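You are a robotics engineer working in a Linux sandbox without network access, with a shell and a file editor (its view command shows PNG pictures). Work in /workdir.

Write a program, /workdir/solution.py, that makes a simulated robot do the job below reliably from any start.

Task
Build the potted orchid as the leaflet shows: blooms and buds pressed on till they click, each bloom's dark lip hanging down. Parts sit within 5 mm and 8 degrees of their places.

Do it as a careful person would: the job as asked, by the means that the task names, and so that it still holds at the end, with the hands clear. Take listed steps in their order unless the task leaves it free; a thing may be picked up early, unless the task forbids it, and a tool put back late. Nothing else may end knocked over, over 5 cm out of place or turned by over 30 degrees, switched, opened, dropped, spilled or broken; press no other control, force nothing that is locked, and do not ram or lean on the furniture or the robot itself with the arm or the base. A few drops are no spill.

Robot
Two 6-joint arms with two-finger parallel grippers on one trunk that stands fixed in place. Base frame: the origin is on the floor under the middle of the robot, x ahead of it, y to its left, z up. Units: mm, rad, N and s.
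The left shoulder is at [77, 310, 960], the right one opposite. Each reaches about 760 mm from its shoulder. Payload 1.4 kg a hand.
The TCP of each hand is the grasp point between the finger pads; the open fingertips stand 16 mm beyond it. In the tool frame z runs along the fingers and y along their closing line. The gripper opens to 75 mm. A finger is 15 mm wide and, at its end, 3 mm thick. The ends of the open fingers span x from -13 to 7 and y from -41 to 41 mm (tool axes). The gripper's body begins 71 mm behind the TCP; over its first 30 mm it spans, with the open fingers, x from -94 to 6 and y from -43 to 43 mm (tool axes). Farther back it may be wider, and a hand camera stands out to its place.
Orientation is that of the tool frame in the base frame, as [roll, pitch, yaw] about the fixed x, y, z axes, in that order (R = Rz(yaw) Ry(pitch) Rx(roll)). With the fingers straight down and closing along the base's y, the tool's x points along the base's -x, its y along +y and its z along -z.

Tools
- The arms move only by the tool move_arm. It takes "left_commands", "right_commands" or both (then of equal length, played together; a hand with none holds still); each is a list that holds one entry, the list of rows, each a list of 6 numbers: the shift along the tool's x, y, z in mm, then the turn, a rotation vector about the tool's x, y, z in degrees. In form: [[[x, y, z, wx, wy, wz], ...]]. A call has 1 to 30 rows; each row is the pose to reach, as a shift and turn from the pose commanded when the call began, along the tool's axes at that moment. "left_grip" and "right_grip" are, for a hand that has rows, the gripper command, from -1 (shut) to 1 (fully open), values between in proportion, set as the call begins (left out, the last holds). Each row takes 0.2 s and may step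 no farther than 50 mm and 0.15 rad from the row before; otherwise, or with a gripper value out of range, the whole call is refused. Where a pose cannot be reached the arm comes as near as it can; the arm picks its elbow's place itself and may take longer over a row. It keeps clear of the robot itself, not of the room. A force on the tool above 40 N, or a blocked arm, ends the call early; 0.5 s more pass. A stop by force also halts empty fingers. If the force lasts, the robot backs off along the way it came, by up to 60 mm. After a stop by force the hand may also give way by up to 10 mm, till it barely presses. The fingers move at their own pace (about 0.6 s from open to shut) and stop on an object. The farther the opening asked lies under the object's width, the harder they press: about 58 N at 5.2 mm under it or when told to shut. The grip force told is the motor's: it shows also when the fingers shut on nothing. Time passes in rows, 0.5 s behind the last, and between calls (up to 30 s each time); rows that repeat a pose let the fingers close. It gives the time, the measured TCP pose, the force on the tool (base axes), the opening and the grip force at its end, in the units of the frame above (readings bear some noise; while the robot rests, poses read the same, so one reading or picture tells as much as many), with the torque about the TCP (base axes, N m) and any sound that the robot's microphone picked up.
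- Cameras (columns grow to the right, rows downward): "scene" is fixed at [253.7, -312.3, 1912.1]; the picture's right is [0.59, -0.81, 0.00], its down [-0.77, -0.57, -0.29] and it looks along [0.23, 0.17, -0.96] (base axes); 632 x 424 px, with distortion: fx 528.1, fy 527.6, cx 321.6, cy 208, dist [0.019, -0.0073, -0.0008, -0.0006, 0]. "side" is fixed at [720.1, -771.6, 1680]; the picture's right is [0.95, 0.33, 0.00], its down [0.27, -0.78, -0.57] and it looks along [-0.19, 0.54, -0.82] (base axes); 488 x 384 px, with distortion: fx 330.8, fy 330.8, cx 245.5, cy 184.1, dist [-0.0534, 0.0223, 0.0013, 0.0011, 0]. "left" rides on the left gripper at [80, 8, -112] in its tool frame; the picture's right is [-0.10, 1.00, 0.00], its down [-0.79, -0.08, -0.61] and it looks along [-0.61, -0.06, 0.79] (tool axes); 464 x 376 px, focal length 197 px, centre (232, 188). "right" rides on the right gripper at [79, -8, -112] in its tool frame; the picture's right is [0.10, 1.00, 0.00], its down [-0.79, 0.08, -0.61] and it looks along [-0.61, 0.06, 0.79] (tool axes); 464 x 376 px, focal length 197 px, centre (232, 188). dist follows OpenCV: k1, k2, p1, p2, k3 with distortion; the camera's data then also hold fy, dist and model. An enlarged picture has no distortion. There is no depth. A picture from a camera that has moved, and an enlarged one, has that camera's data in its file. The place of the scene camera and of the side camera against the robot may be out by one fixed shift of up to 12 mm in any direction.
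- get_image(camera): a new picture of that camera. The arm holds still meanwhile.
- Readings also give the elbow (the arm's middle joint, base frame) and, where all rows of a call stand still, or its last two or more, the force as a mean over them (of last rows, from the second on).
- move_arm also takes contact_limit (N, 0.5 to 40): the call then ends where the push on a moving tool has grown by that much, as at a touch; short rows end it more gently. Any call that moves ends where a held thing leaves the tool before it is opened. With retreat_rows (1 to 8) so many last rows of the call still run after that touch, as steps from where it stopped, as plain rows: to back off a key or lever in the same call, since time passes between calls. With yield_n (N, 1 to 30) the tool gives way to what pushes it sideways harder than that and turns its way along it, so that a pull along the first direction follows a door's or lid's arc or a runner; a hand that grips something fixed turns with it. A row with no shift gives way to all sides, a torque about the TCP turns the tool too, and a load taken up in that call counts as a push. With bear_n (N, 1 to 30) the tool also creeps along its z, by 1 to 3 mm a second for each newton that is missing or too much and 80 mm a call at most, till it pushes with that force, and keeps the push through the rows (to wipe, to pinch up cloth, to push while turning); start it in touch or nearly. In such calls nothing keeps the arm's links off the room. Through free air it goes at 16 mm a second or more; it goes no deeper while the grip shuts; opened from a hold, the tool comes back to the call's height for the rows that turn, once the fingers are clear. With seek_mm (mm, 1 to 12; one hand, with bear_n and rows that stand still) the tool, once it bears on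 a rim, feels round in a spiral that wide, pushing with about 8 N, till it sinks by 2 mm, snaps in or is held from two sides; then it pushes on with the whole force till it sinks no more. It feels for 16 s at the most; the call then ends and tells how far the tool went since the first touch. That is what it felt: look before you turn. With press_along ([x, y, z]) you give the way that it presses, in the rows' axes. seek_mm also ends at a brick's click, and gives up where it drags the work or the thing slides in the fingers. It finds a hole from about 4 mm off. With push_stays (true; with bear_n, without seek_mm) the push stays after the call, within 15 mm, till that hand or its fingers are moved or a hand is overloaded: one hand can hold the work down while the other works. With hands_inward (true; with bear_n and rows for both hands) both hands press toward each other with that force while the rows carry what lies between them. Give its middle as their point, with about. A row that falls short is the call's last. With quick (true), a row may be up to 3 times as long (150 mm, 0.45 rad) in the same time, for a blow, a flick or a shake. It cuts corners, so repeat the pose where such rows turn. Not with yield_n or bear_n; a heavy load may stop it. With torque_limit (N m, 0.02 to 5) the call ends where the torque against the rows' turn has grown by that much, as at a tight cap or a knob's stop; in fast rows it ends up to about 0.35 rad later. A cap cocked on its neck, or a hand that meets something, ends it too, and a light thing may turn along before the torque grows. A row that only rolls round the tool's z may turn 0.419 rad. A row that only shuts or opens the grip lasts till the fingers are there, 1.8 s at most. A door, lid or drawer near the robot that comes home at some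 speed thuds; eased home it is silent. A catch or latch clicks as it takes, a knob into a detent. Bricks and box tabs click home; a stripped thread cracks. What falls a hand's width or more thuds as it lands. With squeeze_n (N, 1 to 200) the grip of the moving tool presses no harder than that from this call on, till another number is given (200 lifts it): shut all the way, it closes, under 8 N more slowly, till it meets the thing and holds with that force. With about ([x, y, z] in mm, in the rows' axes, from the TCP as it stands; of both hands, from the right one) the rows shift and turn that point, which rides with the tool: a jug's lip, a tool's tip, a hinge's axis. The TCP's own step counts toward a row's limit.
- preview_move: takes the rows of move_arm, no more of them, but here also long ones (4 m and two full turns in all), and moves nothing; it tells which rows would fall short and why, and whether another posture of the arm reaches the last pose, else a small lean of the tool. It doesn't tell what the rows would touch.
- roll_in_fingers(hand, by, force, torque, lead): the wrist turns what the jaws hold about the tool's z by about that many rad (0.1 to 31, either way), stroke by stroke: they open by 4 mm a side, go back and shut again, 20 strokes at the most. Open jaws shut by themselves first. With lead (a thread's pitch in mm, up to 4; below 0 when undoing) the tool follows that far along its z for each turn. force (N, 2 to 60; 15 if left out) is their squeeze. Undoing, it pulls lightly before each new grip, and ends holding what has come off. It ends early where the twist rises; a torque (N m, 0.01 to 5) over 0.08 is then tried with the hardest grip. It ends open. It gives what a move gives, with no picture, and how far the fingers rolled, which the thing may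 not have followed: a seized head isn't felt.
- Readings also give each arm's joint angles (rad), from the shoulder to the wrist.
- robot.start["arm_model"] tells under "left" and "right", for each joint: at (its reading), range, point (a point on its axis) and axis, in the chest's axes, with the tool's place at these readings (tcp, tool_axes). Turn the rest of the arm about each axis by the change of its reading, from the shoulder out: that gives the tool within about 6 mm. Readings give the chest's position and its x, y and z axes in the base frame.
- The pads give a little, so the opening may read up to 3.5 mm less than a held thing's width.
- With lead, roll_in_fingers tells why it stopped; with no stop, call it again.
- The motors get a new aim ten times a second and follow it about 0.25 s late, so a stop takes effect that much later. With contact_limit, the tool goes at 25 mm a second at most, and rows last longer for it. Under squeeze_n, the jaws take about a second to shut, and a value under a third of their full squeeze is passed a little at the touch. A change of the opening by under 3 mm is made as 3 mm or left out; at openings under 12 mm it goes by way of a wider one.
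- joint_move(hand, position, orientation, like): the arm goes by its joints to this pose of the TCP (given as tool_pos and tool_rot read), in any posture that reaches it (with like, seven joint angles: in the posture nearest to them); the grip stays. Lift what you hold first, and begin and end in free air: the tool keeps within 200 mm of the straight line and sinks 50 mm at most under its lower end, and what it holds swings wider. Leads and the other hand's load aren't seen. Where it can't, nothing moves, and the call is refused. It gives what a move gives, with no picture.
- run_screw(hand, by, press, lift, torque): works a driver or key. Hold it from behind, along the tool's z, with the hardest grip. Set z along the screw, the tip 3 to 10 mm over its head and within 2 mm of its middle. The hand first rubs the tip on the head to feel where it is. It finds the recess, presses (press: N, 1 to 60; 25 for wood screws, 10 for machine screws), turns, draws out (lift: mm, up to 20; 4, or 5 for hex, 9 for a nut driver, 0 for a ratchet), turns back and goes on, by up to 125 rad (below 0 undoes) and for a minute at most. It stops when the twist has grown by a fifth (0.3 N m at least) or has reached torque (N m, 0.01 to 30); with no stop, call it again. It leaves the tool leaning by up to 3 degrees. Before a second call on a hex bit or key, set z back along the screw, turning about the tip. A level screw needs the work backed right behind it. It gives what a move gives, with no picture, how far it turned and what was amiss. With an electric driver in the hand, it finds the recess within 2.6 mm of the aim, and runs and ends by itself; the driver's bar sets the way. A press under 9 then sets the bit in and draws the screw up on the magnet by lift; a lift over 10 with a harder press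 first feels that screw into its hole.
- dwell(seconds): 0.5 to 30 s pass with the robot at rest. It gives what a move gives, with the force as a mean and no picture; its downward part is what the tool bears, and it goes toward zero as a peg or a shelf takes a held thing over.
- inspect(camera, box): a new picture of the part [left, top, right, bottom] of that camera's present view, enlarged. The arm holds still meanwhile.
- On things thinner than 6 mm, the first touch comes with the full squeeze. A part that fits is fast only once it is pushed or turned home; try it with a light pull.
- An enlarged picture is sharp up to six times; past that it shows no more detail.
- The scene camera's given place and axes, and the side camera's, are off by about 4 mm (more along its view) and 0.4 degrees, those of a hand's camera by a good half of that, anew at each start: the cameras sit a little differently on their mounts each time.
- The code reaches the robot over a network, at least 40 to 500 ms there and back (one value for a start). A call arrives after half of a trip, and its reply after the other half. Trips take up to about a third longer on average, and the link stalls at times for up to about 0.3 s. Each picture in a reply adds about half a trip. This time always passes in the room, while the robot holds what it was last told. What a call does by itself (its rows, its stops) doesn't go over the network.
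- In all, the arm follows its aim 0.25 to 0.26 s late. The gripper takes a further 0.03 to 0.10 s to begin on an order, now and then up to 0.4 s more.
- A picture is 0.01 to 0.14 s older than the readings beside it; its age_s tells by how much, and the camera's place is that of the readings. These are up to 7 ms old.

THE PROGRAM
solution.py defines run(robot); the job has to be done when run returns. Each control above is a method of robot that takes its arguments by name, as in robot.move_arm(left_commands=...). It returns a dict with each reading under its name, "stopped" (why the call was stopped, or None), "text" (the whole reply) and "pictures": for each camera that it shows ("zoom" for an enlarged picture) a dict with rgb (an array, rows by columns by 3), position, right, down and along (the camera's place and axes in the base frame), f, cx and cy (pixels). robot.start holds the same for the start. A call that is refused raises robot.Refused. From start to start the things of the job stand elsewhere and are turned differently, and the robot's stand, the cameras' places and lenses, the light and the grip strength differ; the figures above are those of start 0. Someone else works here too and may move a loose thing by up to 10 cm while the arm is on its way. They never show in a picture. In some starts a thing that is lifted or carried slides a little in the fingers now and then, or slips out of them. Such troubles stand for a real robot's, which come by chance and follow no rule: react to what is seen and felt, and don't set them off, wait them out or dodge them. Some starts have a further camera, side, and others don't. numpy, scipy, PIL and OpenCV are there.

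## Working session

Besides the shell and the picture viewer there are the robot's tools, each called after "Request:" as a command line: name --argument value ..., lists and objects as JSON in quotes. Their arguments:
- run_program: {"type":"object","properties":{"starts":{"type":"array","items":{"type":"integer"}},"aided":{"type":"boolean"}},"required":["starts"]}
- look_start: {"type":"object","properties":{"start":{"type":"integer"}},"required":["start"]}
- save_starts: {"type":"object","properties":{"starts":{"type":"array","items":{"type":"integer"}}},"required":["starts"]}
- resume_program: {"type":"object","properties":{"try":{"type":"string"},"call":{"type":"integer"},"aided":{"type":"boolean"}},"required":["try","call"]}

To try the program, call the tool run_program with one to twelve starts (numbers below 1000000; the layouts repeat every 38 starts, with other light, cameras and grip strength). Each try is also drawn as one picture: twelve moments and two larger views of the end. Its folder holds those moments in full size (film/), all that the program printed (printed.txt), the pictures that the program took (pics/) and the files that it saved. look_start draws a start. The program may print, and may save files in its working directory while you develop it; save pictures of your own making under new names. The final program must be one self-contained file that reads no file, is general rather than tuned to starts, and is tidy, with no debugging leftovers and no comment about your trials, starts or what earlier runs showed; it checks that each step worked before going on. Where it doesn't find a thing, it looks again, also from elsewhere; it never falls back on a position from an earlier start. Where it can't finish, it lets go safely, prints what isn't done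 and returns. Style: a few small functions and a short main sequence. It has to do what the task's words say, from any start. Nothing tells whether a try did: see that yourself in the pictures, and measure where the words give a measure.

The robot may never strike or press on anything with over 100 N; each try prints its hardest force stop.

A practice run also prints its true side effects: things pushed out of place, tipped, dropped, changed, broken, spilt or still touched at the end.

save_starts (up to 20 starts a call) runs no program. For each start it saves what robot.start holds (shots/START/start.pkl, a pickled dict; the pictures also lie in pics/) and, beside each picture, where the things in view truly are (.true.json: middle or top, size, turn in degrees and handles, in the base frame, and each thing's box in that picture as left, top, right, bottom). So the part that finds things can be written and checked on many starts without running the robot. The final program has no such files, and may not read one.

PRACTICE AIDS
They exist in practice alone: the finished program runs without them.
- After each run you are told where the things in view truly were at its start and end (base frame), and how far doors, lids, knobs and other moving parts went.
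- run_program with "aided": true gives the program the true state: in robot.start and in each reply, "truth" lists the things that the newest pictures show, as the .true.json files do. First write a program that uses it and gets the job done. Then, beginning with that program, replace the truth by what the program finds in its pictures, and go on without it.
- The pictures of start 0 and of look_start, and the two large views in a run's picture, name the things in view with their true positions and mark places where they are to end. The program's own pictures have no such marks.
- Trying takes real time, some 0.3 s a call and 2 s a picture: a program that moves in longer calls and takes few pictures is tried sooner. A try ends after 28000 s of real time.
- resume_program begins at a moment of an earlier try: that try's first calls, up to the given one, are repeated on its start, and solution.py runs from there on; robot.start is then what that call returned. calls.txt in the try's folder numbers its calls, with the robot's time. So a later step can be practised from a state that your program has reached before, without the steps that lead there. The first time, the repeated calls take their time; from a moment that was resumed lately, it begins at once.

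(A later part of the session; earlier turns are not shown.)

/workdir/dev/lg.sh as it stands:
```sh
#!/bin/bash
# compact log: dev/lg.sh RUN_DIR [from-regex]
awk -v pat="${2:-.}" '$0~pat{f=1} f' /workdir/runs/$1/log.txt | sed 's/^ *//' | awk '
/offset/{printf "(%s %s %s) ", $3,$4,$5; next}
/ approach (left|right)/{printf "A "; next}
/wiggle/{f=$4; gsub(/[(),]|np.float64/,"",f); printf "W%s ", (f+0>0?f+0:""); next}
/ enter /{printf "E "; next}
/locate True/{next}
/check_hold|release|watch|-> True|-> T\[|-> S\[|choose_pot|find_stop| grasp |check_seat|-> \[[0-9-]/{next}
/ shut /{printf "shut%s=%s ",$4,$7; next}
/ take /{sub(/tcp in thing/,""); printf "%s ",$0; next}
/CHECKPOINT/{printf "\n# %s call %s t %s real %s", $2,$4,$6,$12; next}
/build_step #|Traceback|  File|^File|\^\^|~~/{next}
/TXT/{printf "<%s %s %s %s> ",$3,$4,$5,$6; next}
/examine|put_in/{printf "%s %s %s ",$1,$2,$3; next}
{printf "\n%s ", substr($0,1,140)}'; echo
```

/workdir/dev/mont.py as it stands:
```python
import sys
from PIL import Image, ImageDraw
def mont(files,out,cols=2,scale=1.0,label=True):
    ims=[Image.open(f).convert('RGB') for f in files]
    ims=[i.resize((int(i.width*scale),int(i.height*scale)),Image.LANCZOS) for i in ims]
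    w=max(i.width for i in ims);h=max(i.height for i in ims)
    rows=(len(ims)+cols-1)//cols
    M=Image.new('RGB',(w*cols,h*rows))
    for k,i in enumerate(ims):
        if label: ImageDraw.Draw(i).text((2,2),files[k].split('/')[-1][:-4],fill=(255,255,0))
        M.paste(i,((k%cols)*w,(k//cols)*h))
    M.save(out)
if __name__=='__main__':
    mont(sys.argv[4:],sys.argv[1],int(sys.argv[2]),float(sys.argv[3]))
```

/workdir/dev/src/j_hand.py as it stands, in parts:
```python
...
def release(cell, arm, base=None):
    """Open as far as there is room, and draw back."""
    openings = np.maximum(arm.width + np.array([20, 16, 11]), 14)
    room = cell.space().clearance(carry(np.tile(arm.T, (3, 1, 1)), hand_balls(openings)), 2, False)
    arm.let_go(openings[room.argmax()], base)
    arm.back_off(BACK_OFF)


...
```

```bash
cd /workdir && dev/lg.sh 032_start3 | cut -c1-1500
```

```text
[2|11] search 
# c_calibrate call 11 t 11 real 20
[11|11] calibrate 
# c_place_pot call 60 t 175 real 110
[60|175] place_pot 
[60|175] move_aside long leaf@[429 -84 768] S[ 507. -124.  794.] [pot@[507 -90 780],long leaf@[507   0 821]] [60|175] examine right A E shut35=38.7 [70|209] take right long leaf  [48.   2.4 61.1] z [ 0.75  0.   -0.67] y [-0.  1.  0.] tilt 45 
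[72|211] lay_down right T[ 415. -493.  740.] E 
[77|227] drag_pot A A E shut40=61.9 
# c_make_room call 102 t 274 real 186
[102|273] make_room 
# c_build_step00 call 102 t 274 real 209[102|273] examine right A E shut35=12.9 [112|317] take right long leaf  [-9.8  1.1 36.4] z [ 0.95 -0.   -0.31] y [0. 1. 0.] tilt 54 [114|320] put_in right (3.2 49.1 3.2deg) A (1.0 27.0 1.6deg) W (5.5 22.6 1.2deg) A (0.8 24.8 0.5deg) W (1.7 19.4 0.5deg) W4 (0.2 8.3 1.5deg) W2 (1.2 -0.4 0.2deg) (0.2 -0.9 1.5deg) 
# c_build_step01 call 143 t 371 real 274[143|370] examine right A E shut35=12.9 [153|393] take right long leaf  [-2.7  1.7 40.4] z [-0.1   0.01 -0.99] y [ 0.   -1.   -0.01] tilt 24 [155|395] put_in right (3.3 43.3 0.5deg) A (1.7 30.3 0.5deg) W (1.0 17.1 0.6deg) W4 (0.9 9.9 0.6deg) W2 (1.5 0.6 0.3deg) (0.3 0.4 2.1deg) 
# c_build_step02 call 181 t 447 real 330
[181|446] move_aside short leaf@[ 405 -150  768] S[533. -95. 794.] [181|446] examine left A E shut35=33.0 [194|485] take left short leaf  [43.2 -1.5 57.7] z [ 0.95 -0.01 -0.31] y [ 0.01  1.   -0.  ] tilt 69 
[196|488] locate False short leaf 0.12 [-0. -0.  0.  0. -0.  0.] 
[197|490] TROUBLE a short leaf isn't in the hand 
build_step: a short leaf isn't in the hand 
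[197|490] recover 
[197|490] search 
[208|498] move_aside short leaf@[ 398 -142  776] S[533. -95. 794.] [208|498] examine right A E shut35=33.0 [220|539] take right short leaf  [42.6  0.3 54.9] z [ 0.95  0.   -0.31] y [0. 1. 0.] tilt 68 
[222|542] lay_down right T[414. 111. 742.] E [230|561] examine right A E shut35=12.9 [241|587] take right short leaf  [-10.6   0.6  37.5] z [ 0.98  0.   -0.21] y [-0.  1. -0.] tilt 51 [243|589] put_in right 
[243|589] TROUBLE the short leaf lies badly in the hand 
build_step: the short leaf lies badly in the hand 
[243|589] recover 
[244|589] lay_down right T[416. 110. 745.] E 
[249|600] search [260|608] examine left A E shut35=13.0 [270|640] take left short leaf  [-9.7 -1.  34.3] z [ 0.98 -0.   -0.2 ] y [0. 1. 0.] tilt 50 [272|643] put_in left 
[272|643] TROUBLE the short leaf lies badly in the hand 
build_step: the short leaf lies badly in the hand 
[272|643] recover 
[273|643] lay_down left T[410. 108. 742.] E 
[278|653] search [288|660] examine right A E shut35=13.2 [300|694] take right short leaf  [-6.4  1.3 39.4] z [ 0.87  0.01 -0.49] y [-0.01  1.    0.01] tilt 33 [302|697] put_in right (4.6 37.8 1.7deg) A (1.7 26.7 1.3deg) W (0.2 20.2 2.2deg) W4 (0.7 11.5 1.1deg) W2 (1.6 4.6 1.5deg) W2 (2.4 3.3 1.3deg) W2 (5.3 0.5 1.6deg) A (5.3 27.6 2.3deg) A (0.5 28.0 1.4deg) W (0.8 20.5 2.0deg) W4 (0.8 13.4 0.8deg) W2 (1.3 10.1 2.1deg) W2 (1.3 7.3 1.9deg) W2 (1.5 4.7 1.8deg) W2 (1.3 0.9 1.4deg) (0.2 0.4 2.6deg) 
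# c_build_step03 call 364 t 807 real 591
[364|806] move_aside short leaf@[498  32 749] S[479. -94. 793.] [364|806] examine left 
[370|825] move_aside short leaf@[495  32 749] S[479. -94. 793.] [370|825] examine left A E shut35=32.9 [380|847] take left short leaf  [49.  -0.9 62.6] z [-0.31 -0.   -0.95] y [-0.   -1.    0.01] tilt 45 
[382|849] lay_down left T[370. 508. 742.] E 
[388|866] move_aside short leaf@[354 467 750] S[479. -94. 793.] [388|866] examine left A E shut35=13.1 [398|887] take left short leaf  [-4.3  2.1 37.1] z [ 0.5   0.01 -0.87] y [ 0.   -1.   -0.01] tilt 3 
[400|889] lay_down left T[428. 120. 742.] E [405|902] examine right A E shut35=13.1 [418|936] take right short leaf  [-3.1 -0.7 34.4] z [-0.11 -0.01 -0.99] y [ 0.   -1.    0.01] tilt 33 [420|939] put_in right (3.3 42.1 2.1deg) A (1.7 25.3 0.3deg) W (2.6 22.9 0.5deg) W (1.4 20.5 0.4deg) W8 (0.4 9.5 0.7deg) W2 (0.8 4.4 0.4deg) W2 (0.9 3.3 0.5deg) W2 (0.4 3.4 0.4deg) W5 (0.4 3.5 0.1deg) W8 (0.9 3.1 0.6deg) (0.5 0.9 2.8deg) 
# c_build_step04 call 464 t 1017 real 738[464|1017] examine left A E shut45=8.2 [477|1044] take left tall spike  [-43.5 116.8  13. ] z [ 0.65 -0.17 -0.74] y [0.26 0.97 0.01] tilt 42 [479|1047] put_in left (9.0 46.0 4.9deg) A (0.8 39.4 0.8deg) W (2.7 34.6 0.1deg) W4 (0.3 9.2 4.3deg) W2 (1.4 1.9 0.9deg) (0.3 0.4 1.1deg) 
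# c_build_step05 call 506 t 1105 real 803[506|1105] examine left A E shut20=42.6 [517|1134] take left bloom  [ 0.1 -0.1 18.9] z [ 0. -0. -1.] y [-1. -0. -0.] tilt 2 [519|1137] put_in left (1.0 26.7 1.1deg) A (4.4 11.2 0.5deg) A (0.7 11.3 0.2deg) W (0.4 6.7 1.1deg) W (0.1 1.9 1.7deg) (0.1 3.1 5.3deg) 
[545|1194] pinch #5 bloom 0 A E <heard: snap  > shut34=25.0 (0.1 3.2 5.2deg) 
[557|1226] -> [[right],True] cpu 1.3 (0.2 0.2 3.3deg) 
# c_build_step06 call 558 t 1226 real 890[558|1226] examine right A E shut20=42.6 [568|1252] take right bloom  [-0.6 -0.  20.1] z [-0. -0. -1.] y [-1.  0.  0.] tilt 1 [570|1255] put_in right (5.7 27.9 1.6deg) A (0.8 10.9 0.5deg) W (0.3 5.8 1.7deg) W (0.1 1.7 0.9deg) (0.3 3.2 4.2deg) 
[591|1298] pinch #6 bloom 0 A E <heard: snap  > shut34=25.5 (0.3 3.6 5.1deg) 
[602|1329] -> [[right],True] cpu 1.8 (0.3 0.4 1.9deg) 
# c_build_step07 call 603 t 1329 real 971[603|1329] examine left A E shut20=42.6 [616|1364] take left bloom  [-1.2 -1.1 19.2] z [ 0. -0. -1.] y [-0.64 -0.76  0.  ] tilt 1 [618|1367] put_in left (3.0 29.3 1.2deg) A (1.8 11.5 0.1deg) A (1.6 11.2 0.5deg) A (1.5 9.7 0.3deg) W (0.1 6.2 1.0deg) W (0.4 1.8 1.2deg) <heard: thud  > 
[650|1431] locate False tall spike 0.86 [ 0.4  1.2  1.   0.6  1.4 -0.1] bloom 0.00 [ 0.7  1.2  4.3  0.6  1.4 -0.1] 
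[653|1442] locate False tall spike 0.69 [-1.2  1.9 -2.3  1.2 -0.6  0.3] bloom 0.00 [-2.   1.5  0.3  1.2 -0.7  0.3] 
[655|1446] locate False tall spike 0.92 [ 0.4 -1.1 -0.4 -0.4  0.1 -0.6] bloom 0.00 [ 2.2 -0.3 -1.3 -0.4  0.1 -0.7] 
[655|1446] TROUBLE the bloom isn't in its seat 
build_step: the bloom isn't in its seat 
[655|1446] recover 
[655|1446] search [677|1472] examine left A E shut20=42.0 [688|1506] take left bloom  [-0.3 -1.8 17.2] z [-0.   -0.01 -1.  ] y [-0.5  -0.87  0.01] tilt 2 [690|1509] put_in left (2.5 29.5 1.2deg) A (2.4 10.7 0.1deg) A (0.7 9.8 0.3deg) W (2.5 9.1 4.3deg) W (0.3 1.6 1.5deg) (0.2 3.2 5.3deg) 
[716|1557] pinch #7 bloom 0 A E <heard: snap  > shut34=25.2 (0.4 3.3 5.5deg) 
[729|1595] -> [[right],True] cpu 1.3 (0.3 0.8 3.1deg) 
# c_build_step08 call 730 t 1596 real 1174[730|1595] examine right A E shut20=41.9 [743|1626] take right bloom  [-0.9  0.7 20.4] z [-0.02  0.1  -0.99] y [-0.98 -0.17  0.  ] tilt 5 [745|1629] put_in right (1.8 26.5 0.4deg) A (2.0 11.8 0.6deg) A (0.3 11.8 0.3deg) W (6.4 6.8 1.8deg) A (0.6 11.0 0.4deg) W (3.5 9.2 1.3deg) A (1.3 9.0 0.7deg) W (1.9 9.2 1.1deg) W (2.0 9.2 2.7deg) W (2.1 9.5 5.8deg) A (7.4 1.6 7.4deg) A (0.8 10.8 0.3deg) W (3.7 9.4 1.7deg) W (7.7 0.5 1.9deg) A (6.3 5.0 1.1deg) A (5.2 11.8 0.8deg) A (1.5 11.3 0.4deg) W (4.1 9.3 1.5deg) A (1.3 11.1 0.5deg) A (1.0 10.7 0.2deg) W (0.3 7.9 1.0deg) W (0.3 1.7 0.8deg) (0.4 3.4 5.3deg) 
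[837|1790] pinch #8 bloom 0 A E <heard: snap  > shut34=25.0 (0.4 3.0 4.7deg) 
[851|1830] -> [[left],True] cpu 1.2 
[852|1830] locate False tall spike 0.84 [-0.6 -0.7 -0.9  0.5 -0.2 -0.1] bloom 0.23 [-0.3 -0.6  1.   0.5 -0.2 -0.1] (0.0 0.4 1.2deg) 
# c_build_step09 call 854 t 1836 real 1381[854|1836] examine left A E shut20=42.2 [865|1865] take left bloom  [-0.2 -0.5 18.8] z [-0. -0. -1.] y [-0.5  -0.87  0.  ] tilt 2 [867|1868] put_in left (1.7 28.2 1.3deg) A (0.8 11.5 0.2deg) W (0.3 6.9 1.3deg) W (1.0 1.2 2.1deg) (0.1 3.1 5.4deg) 
[887|1907] pinch #9 bloom 0 A E <heard: snap  > shut34=25.3 (0.1 3.2 4.6deg) 
[900|1948] -> [[left],True] cpu 1.3 (0.4 0.4 0.9deg) 
# c_build_step10 call 901 t 1949 real 1462[901|1948] examine right A E shut20=41.9 [911|1971] take right bloom  [-0.7 -0.4 19.2] z [-0.  0. -1.] y [-0. -1. -0.] tilt 1 [913|1974] put_in right (5.2 27.5 0.8deg) A (0.8 11.8 0.5deg) W (0.7 7.5 0.8deg) W (0.4 2.0 1.0deg) 
[936|2028] locate False tall spike 0.68 [-2.1  0.1  0.6  1.6  0.6 -0.2] bloom 0.00 [-1.1  0.4  8.7  1.6  0.6 -0.2] (10.3 12.8 2.8deg) <heard: thud  > 
[941|2047] locate False tall spike 0.85 [ 0.4 -0.8 -5.4  0.7  1.1 -0.3] bloom 0.00 [ 2.1 -0.2  0.   0.7  1.  -0.3] 
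[941|2047] TROUBLE the bloom isn't in its seat 
build_step: the bloom isn't in its seat 
try: f(*a) 
attempt(cell, build_step, seat) 
return _attempt2(cell,step,*details,**k) 
return _attempt(cell,step,*details,**k) 
recover(cell) 
if LIMIT['seen']>LIMIT['troubles']: raise RuntimeError('too many troubles') 
RuntimeError: too many troubles 
 
```

View /workdir/runs/032_start3/film.png

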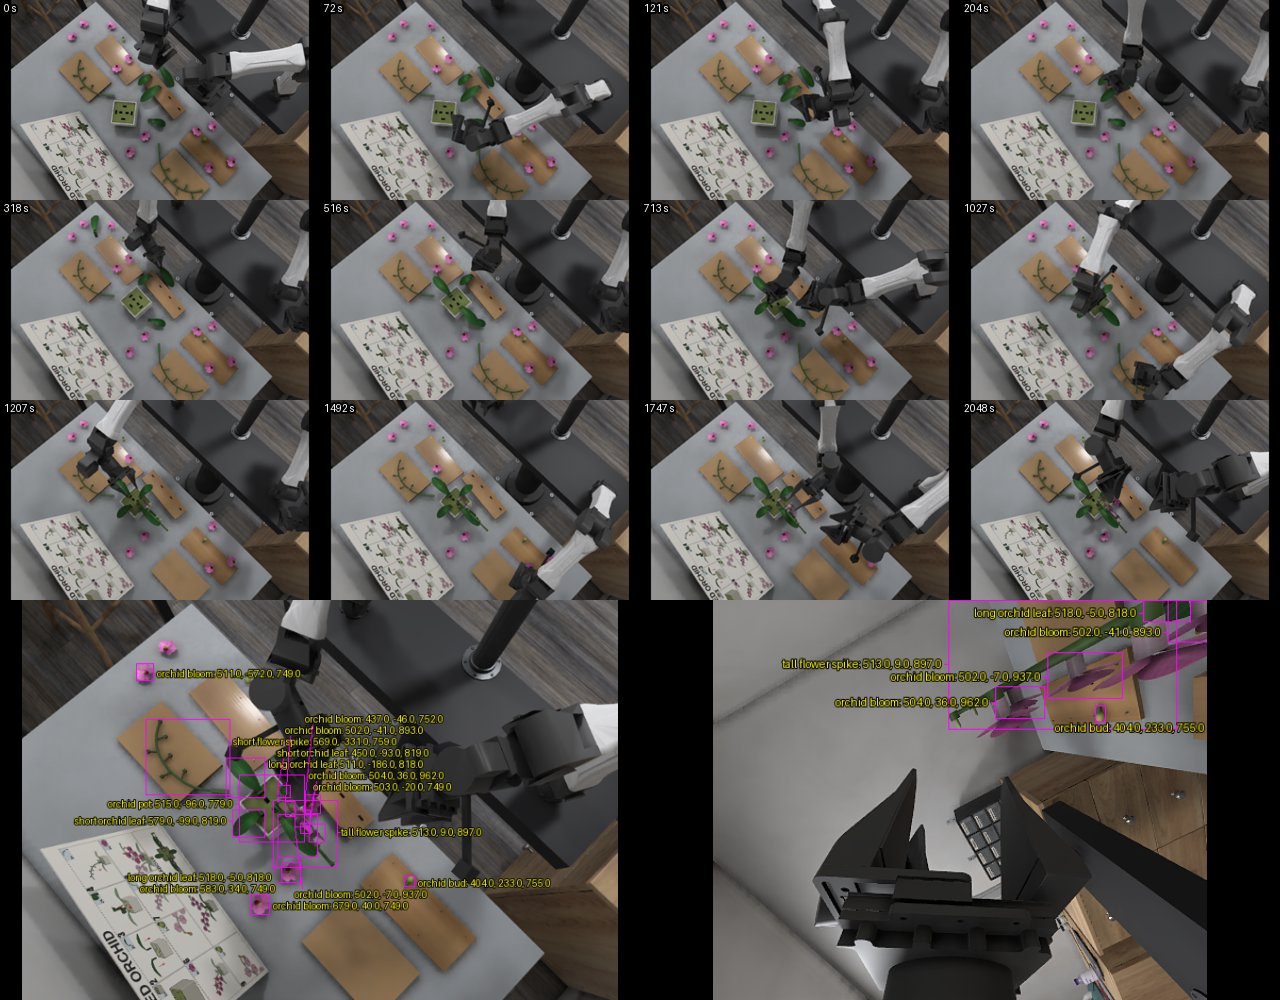

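```bash
cd /workdir
dev/lg.sh 032_start7 | cut -c1-1100 | grep -v 'recover\|^build_step\|return \|attempt\|try:'
```

```text
[2|9] search 
# c_calibrate call 11 t 9 real 22
[11|9] calibrate 
# c_place_pot call 62 t 171 real 110
[62|171] place_pot 
[62|171] move_aside bloom@[ 465 -109  750] S[ 498. -227.  946.] [62|171] examine right A E shut20=42.1 [72|211] take right bloom  [ 2.9  4.7 21.6] z [-0.47  0.18 -0.86] y [-0.34 -0.94 -0.01] tilt 31 
[74|213] lay_down right T[422. 101. 740.] E 
[79|225] drag_pot A A E shut40=50.0 
[113|291] drag_pot A A E shut40=61.9 
# c_make_room call 138 t 337 real 237
[138|337] make_room 
[138|337] move_aside bloom@[487   1 750] S[ 495. -224.  946.] [138|337] examine left A E shut20=42.1 [154|384] take left bloom  [ 1.1 -1.4 15.4] z [-0.01 -0.   -1.  ] y [ 0.34  0.94 -0.01] tilt 1 
[156|387] lay_down left T[317. 507. 740.] E 
# c_build_step00 call 162 t 402 real 305[162|402] examine right A E shut35=13.0 [174|451] take right long leaf  [-9.2 -2.4 38.1] z [ 0.95 -0.01 -0.31] y [ 0.01  1.   -0.  ] tilt 54 [176|454] put_in right (4.1 43.7 4.4deg) A (1.5 26.8 1.2deg) W (2.4 21.6 1.0deg) W4 (1.0 6.4 1.8deg) W2 (0.8 0.4 0.8deg) (0.2 -0.6 2.3deg) 
# c_build_step01 call 199 t 494 real 368
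[199|493] move_aside long leaf@[379 -40 768] S[ 503. -120.  795.] [199|493] examine right A E shut35=38.9 [212|527] take right long leaf  [73.5  2.  59. ] z [ 0.67  0.01 -0.74] y [-0.  1.  0.] tilt 39 
[214|530] lay_down right T[ 504. -549.  740.] E [219|544] examine right 
[223|553] move_aside long leaf@[ 548 -509  750] S[ 503. -120.  795.] [223|553] examine right A E shut35=13.0 [235|580] take right long leaf  [-3.5 -1.  32.1] z [ 0.41 -0.   -0.91] y [-0. -1.  0.] tilt 6 
[237|582] lay_down right T[ 560. -441.  751.] E [244|595] examine right A E shut35=15.5 [256|619] take right long leaf  [-0.8  3.4 35.1] z [-0.11  0.01 -0.99] y [ 0.01 -1.   -0.01] tilt 25 [258|622] put_in right (3.7 40.6 2.5deg) A (0.7 28.6 0.5deg) W (1.3 19.9 0.4deg) W4 (0.9 3.8 0.7deg) W2 (1.0 3.3 0.1deg) W5 (0.9 3.1 0.8deg) W8 (1.0 3.2 0.7deg) (0.4 0.4 2.3deg) 
# c_build_step02 call 292 t 684 real 492
[292|683] move_aside short leaf@[373  52 759] S[530. -88. 795.] [292|683] examine left A E shut35=13.0 [306|717] take left short leaf  [-6.6 -0.3 40.5] z [-0.01 -0.01 -1.  ] y [-0.   -1.    0.01] tilt 10 
[308|720] lay_down left T[417. -32. 742.] E [314|733] examine right A E shut35=13.0 [328|768] take right short leaf  [-9.5 -0.3 37.9] z [ 0.98 -0.01 -0.2 ] y [0.01 1.   0.  ] tilt 52 [330|771] put_in right (0.9 42.1 2.0deg) A (1.2 28.3 0.4deg) W (5.0 22.7 2.0deg) A (1.0 26.5 0.2deg) W (4.8 22.9 0.7deg) A (0.3 24.7 0.6deg) W (1.1 20.2 0.7deg) W4 (0.7 8.5 2.2deg) W2 (0.9 1.9 1.0deg) (0.1 0.4 2.5deg) 
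# c_build_step03 call 368 t 838 real 602
[368|838] move_aside short leaf@[534 116 749] S[474. -87. 793.] [368|838] examine left A E shut35=13.0 [380|867] take left short leaf  [-4.6 -0.6 40.2] z [-0. -0. -1.] y [ 0. -1.  0.] tilt 27 
[382|870] lay_down left T[447.  59. 742.] E [389|892] examine right A E shut35=13.0 [402|925] take right short leaf  [-4.4 -0.1 45.1] z [ 0.    0.01 -1.  ] y [-0.   -1.   -0.01] tilt 27 [404|928] put_in right (4.3 43.4 1.5deg) A (2.4 23.2 0.9deg) (2.4 23.2 0.9deg) 
[414|949] TROUBLE a place is beyond the right arm's reach 
[415|949] lay_down right T[448.  53. 741.] E 
[423|972] search 
[433|978] move_aside short leaf@[427  12 749] S[473. -86. 794.] [433|978] examine right A E shut35=13.0 [445|1014] take right short leaf  [-4.7 -0.2 44.2] z [-0.    0.01 -1.  ] y [-0.   -1.   -0.01] tilt 27 
[447|1016] lay_down right T[ 508. -574.  742.] E [453|1032] examine right A E shut35=13.0 [463|1050] take right short leaf  [-6.3  0.4 34.1] z [-0.11  0.01 -0.99] y [-0.   -1.   -0.01] tilt 33 [465|1052] put_in right (3.8 45.6 1.4deg) A (1.8 28.6 0.5deg) W (0.5 12.2 0.6deg) W2 (0.5 4.5 0.8deg) W2 (0.2 4.2 0.6deg) W5 (0.3 4.1 0.7deg) W8 (0.5 4.4 0.1deg) (0.7 1.0 2.5deg) 
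# c_build_step04 call 497 t 1109 real 787[497|1109] examine left A E shut45=8.6 [509|1135] take left tall spike  [-43.5 117.7  12.1] z [ 0.72 -0.19 -0.67] y [0.25 0.97 0.  ] tilt 48 [511|1138] put_in left (8.3 47.2 3.8deg) A (1.2 38.3 0.9deg) W (0.6 31.5 0.6deg) W4 (1.0 8.4 3.1deg) W2 (1.8 -0.6 0.4deg) (0.1 0.4 0.8deg) 
# c_build_step05 call 538 t 1194 real 849[538|1194] examine left A E shut20=42.5 [549|1226] take left bloom  [-0.6 -1.7 19. ] z [ 0. -0. -1.] y [-0.94  0.34 -0.  ] tilt 2 [551|1229] put_in left (4.0 27.4 2.1deg) A (2.2 10.7 1.0deg) A (1.8 10.4 0.7deg) A (3.4 10.0 0.5deg) A (1.1 11.6 1.1deg) W (0.4 6.7 0.9deg) W (0.7 2.4 1.7deg) <heard: thud  > 
[588|1304] locate False tall spike 0.89 [ 1.   0.3 -0.4  1.2  1.4 -0.1] bloom 0.00 [ 1.2  0.2  3.   1.2  1.4 -0. ] 
[590|1312] locate False tall spike 0.08 [ 0.  0.  0.  0.  0. -0.] bloom 0.02 [ 0. -0.  0.  0.  0. -0.] 
[592|1318] locate False tall spike 0.95 [-0.8 -0.1  0.3  0.3 -0.2 -0.7] bloom 0.00 [ 0.7  0.4  0.7  0.3 -0.2 -0.7] 
[592|1318] TROUBLE the bloom isn't in its seat 
[592|1318] search [615|1347] examine right A E shut20=42.5 [625|1377] take right bloom  [-0.2  1.7 18.8] z [-0.04 -0.1  -0.99] y [-0.94  0.35  0.  ] tilt 8 [627|1379] put_in right (0.8 30.8 0.6deg) A (2.9 11.1 0.6deg) A (1.1 10.5 0.6deg) W (2.4 9.2 2.8deg) W (2.0 9.4 7.1deg) A (6.0 6.1 6.0deg) A (2.5 9.2 2.0deg) A (0.8 10.7 0.3deg) W (0.1 8.0 3.2deg) W (0.3 3.7 1.4deg) (0.0 3.4 4.6deg) 
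[673|1459] pinch #5 bloom 0 A E <heard: snap  > shut34=25.2 (0.2 3.2 4.8deg) 
[684|1491] -> [[right],True] cpu 1.8 (0.2 0.3 1.1deg) 
# c_build_step06 call 685 t 1492 real 1084[685|1491] examine left A E shut20=41.8 [699|1530] take left bloom  [ 1.2 -1.9 17.2] z [-0. -0. -1.] y [ 0.  1. -0.] tilt 2 [701|1533] put_in left (5.2 28.4 3.0deg) A (0.0 11.3 0.4deg) W (1.0 6.8 1.7deg) W (0.5 2.3 1.5deg) 
[720|1570] locate False tall spike 0.01 [ 0.  0.  0. -0. -0.  0.] bloom 0.00 [ 0.  0.  0. -0. -0. -0.] <heard: thud  > 
[722|1579] locate False tall spike 0.03 [ 0.  0.  0. -0. -0.  0.] bloom 0.00 [ 0.  0.  0. -0. -0. -0.] (33.9 6.4 6.2deg) 
[724|1587] TROUBLE the bloom isn't in its seat 
[724|1587] search [748|1618] examine right A E shut20=42.5 [760|1652] take right bloom  [ 1.5  1.7 19.2] z [ 0.  0. -1.] y [-0.94 -0.34 -0.  ] tilt 1 [762|1655] put_in right (3.4 30.5 0.7deg) A (0.6 11.1 0.1deg) W (1.0 9.2 2.0deg) W (1.0 8.7 2.0deg) W (0.1 2.3 0.8deg) <heard: thud  > 
[785|1699] locate False tall spike 0.44 [-1.1  0.7  0.7  2.6 -0.  -0.4] bloom 0.00 [-0.   0.4  8.1  2.6 -0.  -0.4] 
[788|1712] locate False tall spike 0.53 [-1.1 -0.9  1.8 -1.1  1.7 -0.1] bloom 0.03 [-0.5 -0.7 -0.8 -1.1  1.7 -0.2] 
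[790|1721] locate False tall spike 0.95 [ 2.1  1.  -1.7  0.7 -1.2  0.1] bloom 0.00 [ 1.6  0.9  0.   0.7 -1.2  0.1] 
[790|1721] TROUBLE the bloom isn't in its seat 
[790|1721] search [812|1747] examine left A E shut20=42.5 [825|1782] take left bloom  [-0.5  1.2 21.4] z [ 0.  0. -1.] y [-1.  0. -0.] tilt 1 [827|1785] put_in left (3.0 29.3 1.1deg) A (1.7 11.2 0.5deg) A (0.7 9.4 0.2deg) W (0.9 8.1 1.3deg) W (0.2 1.8 0.5deg) (0.5 3.4 5.0deg) 
[853|1834] pinch #6 bloom 0 A E <heard: snap  > shut34=25.2 (0.2 3.3 5.3deg) 
[867|1872] -> [[right],True] cpu 1.6 
[868|1872] locate False tall spike 0.91 [ 0.6 -0.5 -0.9  0.4 -0.1  0.1] bloom 0.29 [ 0.4 -0.5  0.2  0.4 -0.   0.1] (1.8 0.6 0.9deg) 
# c_build_step07 call 871 t 1881 real 1368[871|1881] examine left A E shut20=42.5 [881|1908] take left bloom  [ 1.5 -0.  19.6] z [-0.1   0.02 -0.99] y [0.18 0.98 0.  ] tilt 7 [883|1911] put_in left (7.6 26.4 2.2deg) A (1.3 11.4 0.5deg) W (0.9 5.9 1.5deg) W (0.7 1.8 1.5deg) 
[906|1961] locate False tall spike 0.42 [ 0.3  0.   0.2  0.8  1.7 -0.3] bloom 0.00 [ 1.3  0.4  4.4  0.8  1.7 -0.3] 
[908|1971] locate False tall spike 0.73 [ 0.3  2.2 -3.   1.1 -1.   0.2] bloom 0.03 [-0.2  1.8 -1.3  1.1 -1.   0.2] 
[910|1978] locate False tall spike 0.94 [ 0.7 -0.   0.8 -0.4  0.5 -0.4] bloom 0.02 [ 1.8  0.5  0.4 -0.4  0.5 -0.4] 
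[910|1978] TROUBLE the bloom isn't in its seat 
if LIMIT['seen']>LIMIT['troubles']: raise RuntimeError('too many troubles') 
RuntimeError: too many troubles 
 
```

```bash
cd /workdir && dev/lg.sh 032_start6 c_build_step00| cut -c1-1100 | grep -v 'recover\|^build_step\|return \|attempt\|try:'; sed -n '/\[618|/,/\[650|/p' runs/032_start3/log.txt | cut -c1-200 | tail -22
```

```text
# c_build_step00 call 144 t 372 real 282
[144|372] move_aside long leaf@[368 -90 749] S[497. -14. 795.] [144|372] examine right A E shut35=13.0 [156|419] take right long leaf  [-3.4 -0.1 40. ] z [-0.1  -0.01 -0.99] y [ 0.   -1.    0.01] tilt 24 
[158|421] lay_down right T[ 514. -281.  740.] E [165|438] examine right A E shut35=13.0 [176|461] take right long leaf  [-9.6  0.2 38.1] z [ 0.91  0.01 -0.4 ] y [-0.  1.  0.] tilt 47 [178|464] put_in right (5.3 37.0 5.7deg) A (0.4 27.3 1.1deg) W (1.2 17.3 3.1deg) W4 (2.7 2.9 2.5deg) W2 (2.0 -0.3 0.9deg) (0.2 -0.8 2.8deg) 
# c_build_step01 call 201 t 502 real 368
[201|501] move_aside long leaf@[417  60 768] S[495. -84. 792.] [201|501] examine right A E shut35=38.9 [213|530] take right long leaf  [72.7  0.3 59.7] z [ 0.41  0.   -0.91] y [-0.  1.  0.] tilt 21 
[215|533] lay_down right T[ 533. -151.  740.] E [220|547] examine right A E shut35=13.0 [231|568] take right long leaf  [-3.2 -1.4 38.3] z [-0.1   0.   -0.99] y [-0.01 -1.   -0.  ] tilt 24 [233|570] put_in right (5.4 37.0 0.8deg) A (0.8 25.5 0.2deg) W (0.2 18.9 0.4deg) W4 (0.9 5.0 0.9deg) W2 (0.4 0.8 0.6deg) (0.3 0.3 2.3deg) 
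# c_build_step02 call 257 t 610 real 441[257|610] examine right A E shut35=13.0 [269|639] take right short leaf  [-10.9   0.5  40.9] z [ 0.87  0.   -0.5 ] y [-0.01  1.   -0.  ] tilt 33 
[271|642] locate False short leaf 0.00 [0. 0. 0. 0. 0. 0.] 
[272|643] TROUBLE a short leaf isn't in the hand 
[272|643] search 
[294|667] move_aside short leaf@[ 505 -520  749] S[524. -50. 796.] [294|667] examine right A E shut35=13.2 [304|693] take right short leaf  [-6.4 -2.8 33.5] z [ 0.09 -0.01 -1.  ] y [-0.01 -1.    0.01] tilt 22 
[306|696] lay_down right T[ 455. -559.  742.] E [311|707] examine right A E shut35=13.2 [323|732] take right short leaf  [-10.6   0.1  36.5] z [ 0.98  0.   -0.2 ] y [-0.  1. -0.] tilt 48 [325|734] put_in right 
[325|734] TROUBLE the short leaf lies badly in the hand 
[326|734] lay_down right T[ 455. -562.  743.] E 
[331|744] search [353|769] examine right A E shut35=13.0 [363|793] take right short leaf  [-9.2  0.1 37.4] z [ 0.86  0.   -0.5 ] y [-0.  1.  0.] tilt 32 [365|796] put_in right (1.1 41.2 0.9deg) A (1.5 25.9 1.1deg) W (0.7 16.8 1.1deg) W4 (1.4 5.8 1.7deg) W2 (2.0 0.3 0.6deg) (0.6 0.3 3.0deg) 
# c_build_step03 call 388 t 837 real 600
[388|836] sweep short leaf 
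[396|857] move_aside short leaf@[ 577 -220  759] S[469. -47. 795.] [396|857] examine right 
[400|867] move_aside short leaf@[ 576 -217  770] S[469. -47. 795.] 
[400|867] TROUBLE no hand gets hold of a short leaf 
[400|867] search 
[421|890] move_aside short leaf@[ 576 -217  770] S[469. -47. 795.] 
[421|890] TROUBLE no hand gets hold of a short leaf 
[421|890] search 
[443|915] move_aside short leaf@[ 576 -217  770] S[469. -47. 795.] 
[443|915] TROUBLE no hand gets hold of a short leaf 
if LIMIT['seen']>LIMIT['troubles']: raise RuntimeError('too many troubles') 
RuntimeError: too many troubles 
 
   [622|1390] -> True cpu 0.4
  [624|1390] locate True tall spike 0.89 [ 1.9 -0.3  0.8 -0.3  0.2  0.9] bloom 0.82 [-0.   0.1 -0.2  0.  -0.2 -0.2]
  [624|1390]    offset 3.0 29.3 1.2deg [ 2.6  1.5 29.3  0.2 -0.5 -1.1]
  [627|1398] approach left  miss [-0.2 -0.6 -1.2] 0.3deg F [-4.7, 3.0, 1.1]
  [629|1398] locate True tall spike 0.90 [-0.2 -0.3 -0.1 -0.1 -0.1 -0.1] bloom 0.83 [ 0.2 -0.1  0.3  0.2  0.  -0.1]
  [629|1398]    offset 1.8 11.5 0.1deg [ 1.  -1.5 11.5 -0.1  0.1  0.1]
  [632|1406] approach left  miss [-0.5  0.7 -1.2] 0.3deg F [-5.0, 3.1, 0.4]
  [634|1406] locate True tall spike 0.90 [-0.3 -0.1  0.1 -0.   0.  -0. ] bloom 0.88 [ 0.  -0.1  0.1 -0.2 -0.   0.1]
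  [634|1406]    offset 1.6 11.2 0.5deg [ 0.  -1.6 11.2 -0.5 -0.1 -0. ]
  [637|1413] approach left  miss [1.1 0.2 1.4] 0.2deg F [-4.8, 4.8, 2.8]
  [639|1413] locate True tall spike 0.89 [ 0.2 -0.2 -0.   0.   0.   0. ] bloom 0.92 [-0.2  0.1 -0.3  0.   0.2  0.2]
  [639|1413]    offset 1.5 9.7 0.3deg [-0.1  1.5  9.7 -0.1  0.3  0.1]
  [640|1419] wiggle left (0,) miss [0.5 1.7 0.4] 0.5deg F [-4.5, 4.0, 2.2]
  [642|1419] locate True tall spike 0.93 [-0.8  0.2  0.4 -0.8 -0.3  0.1] bloom 0.87 [ 0.4 -0.2  0.4 -0.2 -0.3 -0.1]
  [642|1419]    offset 0.1 6.2 1.0deg [ 0.   0.1  6.2  0.7  0.2 -0.6]
  [643|1425] wiggle left (0,) miss [ 0.1  0.  -0.4] 0.8deg F [-4.5, 3.3, 0.3]
  [645|1425] locate True tall spike 0.94 [-0.1 -0.1  0.3 -0.4 -0.9 -0.1] bloom 0.89 [ 0.  -0.   0.  -0.1 -0.3  0. ]
  [645|1425]    offset 0.4 1.8 1.2deg [ 0.1 -0.4  1.8  0.5  0.8  0.8]
  [646|1427] release left tall spike@[505  10 897]
  [647] TXT heard: thud
 [648|1431] check_seat [left,right] #7 bloom
  [650|1431] locate False tall spike 0.86 [ 0.4  1.2  1.   0.6  1.4 -0.1] bloom 0.00 [ 0.7  1.2  4.3  0.6  1.4 -0.1]
```

```bash
cd /workdir/runs && ls 032_start3/f06[4-5]*.jpg 032_start7/f0[5789]*.jpg | tr '\n' ' '; python ../dev/mont.py /tmp/m.png 2 0.8 032_start3/f0642.jpg 032_start3/f0645.jpg 032_start3/f0650.jpg 032_start3/f0931.jpg 032_start3/f0936.jpg 032_start7/f0901.jpg 032_start7/f0906.jpg 032_start7/f0715.jpg; sed -n '/\[928|/,/\[937|/p' 032_start3/log.txt | cut -c1-170
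```

```text
032_start3/f0642.jpg 032_start3/f0645.jpg 032_start3/f0650.jpg 032_start3/f0653.jpg 032_start3/f0655.jpg 032_start7/f0502.jpg 032_start7/f0511.jpg 032_start7/f0518.jpg 032_start7/f0522.jpg 032_start7/f0525.jpg 032_start7/f0529.jpg 032_start7/f0533.jpg 032_start7/f0538.jpg 032_start7/f0542.jpg 032_start7/f0551.jpg 032_start7/f0557.jpg 032_start7/f0562.jpg 032_start7/f0567.jpg 032_start7/f0572.jpg 032_start7/f0577.jpg 032_start7/f0580.jpg 032_start7/f0583.jpg 032_start7/f0588.jpg 032_start7/f0590.jpg 032_start7/f0592.jpg 032_start7/f0701.jpg 032_start7/f0706.jpg 032_start7/f0709.jpg 032_start7/f0712.jpg 032_start7/f0715.jpg 032_start7/f0720.jpg 032_start7/f0722.jpg 032_start7/f0724.jpg 032_start7/f0752.jpg 032_start7/f0762.jpg 032_start7/f0767.jpg 032_start7/f0771.jpg 032_start7/f0774.jpg 032_start7/f0777.jpg 032_start7/f0780.jpg 032_start7/f0785.jpg 032_start7/f0788.jpg 032_start7/f0790.jpg 032_start7/f0816.jpg 032_start7/f0827.jpg 032_start7/f0832.jpg 032_start7/f0837.jpg 032_start7/f0842.jpg 032_start7/f0845.jpg 032_start7/f0848.jpg 032_start7/f0853.jpg 032_start7/f0858.jpg 032_start7/f0868.jpg 032_start7/f0871.jpg 032_start7/f0875.jpg 032_start7/f0883.jpg 032_start7/f0890.jpg 032_start7/f0895.jpg 032_start7/f0898.jpg 032_start7/f0901.jpg 032_start7/f0906.jpg 032_start7/f0908.jpg 032_start7/f0910.jpg   [928|2016] locate True tall spike 0.82 [ 0.5  0.2  0.4 -0.5 -0.6 -0. ] bloom 0.90 [-0.1 -0.1 -0.1 -0.2  0.2  0.1]
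  [928|2016]    offset 0.7 7.5 0.8deg [ 0.5 -0.5  7.5  0.5  0.3  0.6]
  [929|2022] wiggle right (0,) miss [ 0.  -0.5 -0. ] 0.5deg F [-6.6, -8.0, 2.0]
  [931|2022] locate True tall spike 0.84 [-0.9 -0.6  1.1 -0.6  0.  -0.3] bloom 0.91 [-0.   0.  -0.1  0.  -0.  -0. ]
  [931|2022]    offset 0.4 2.0 1.0deg [ 0.3  0.1  2.   0.9 -0.4 -0.3]
  [932|2024] release right tall spike@[510  10 899]
 [934|2028] check_seat [right,left] #10 bloom
  [936|2028] locate False tall spike 0.68 [-2.1  0.1  0.6  1.6  0.6 -0.2] bloom 0.00 [-1.1  0.4  8.7  1.6  0.6 -0.2]
  [936|2028] watch left 0.1
   [937|2031] -> True cpu 0.2
```

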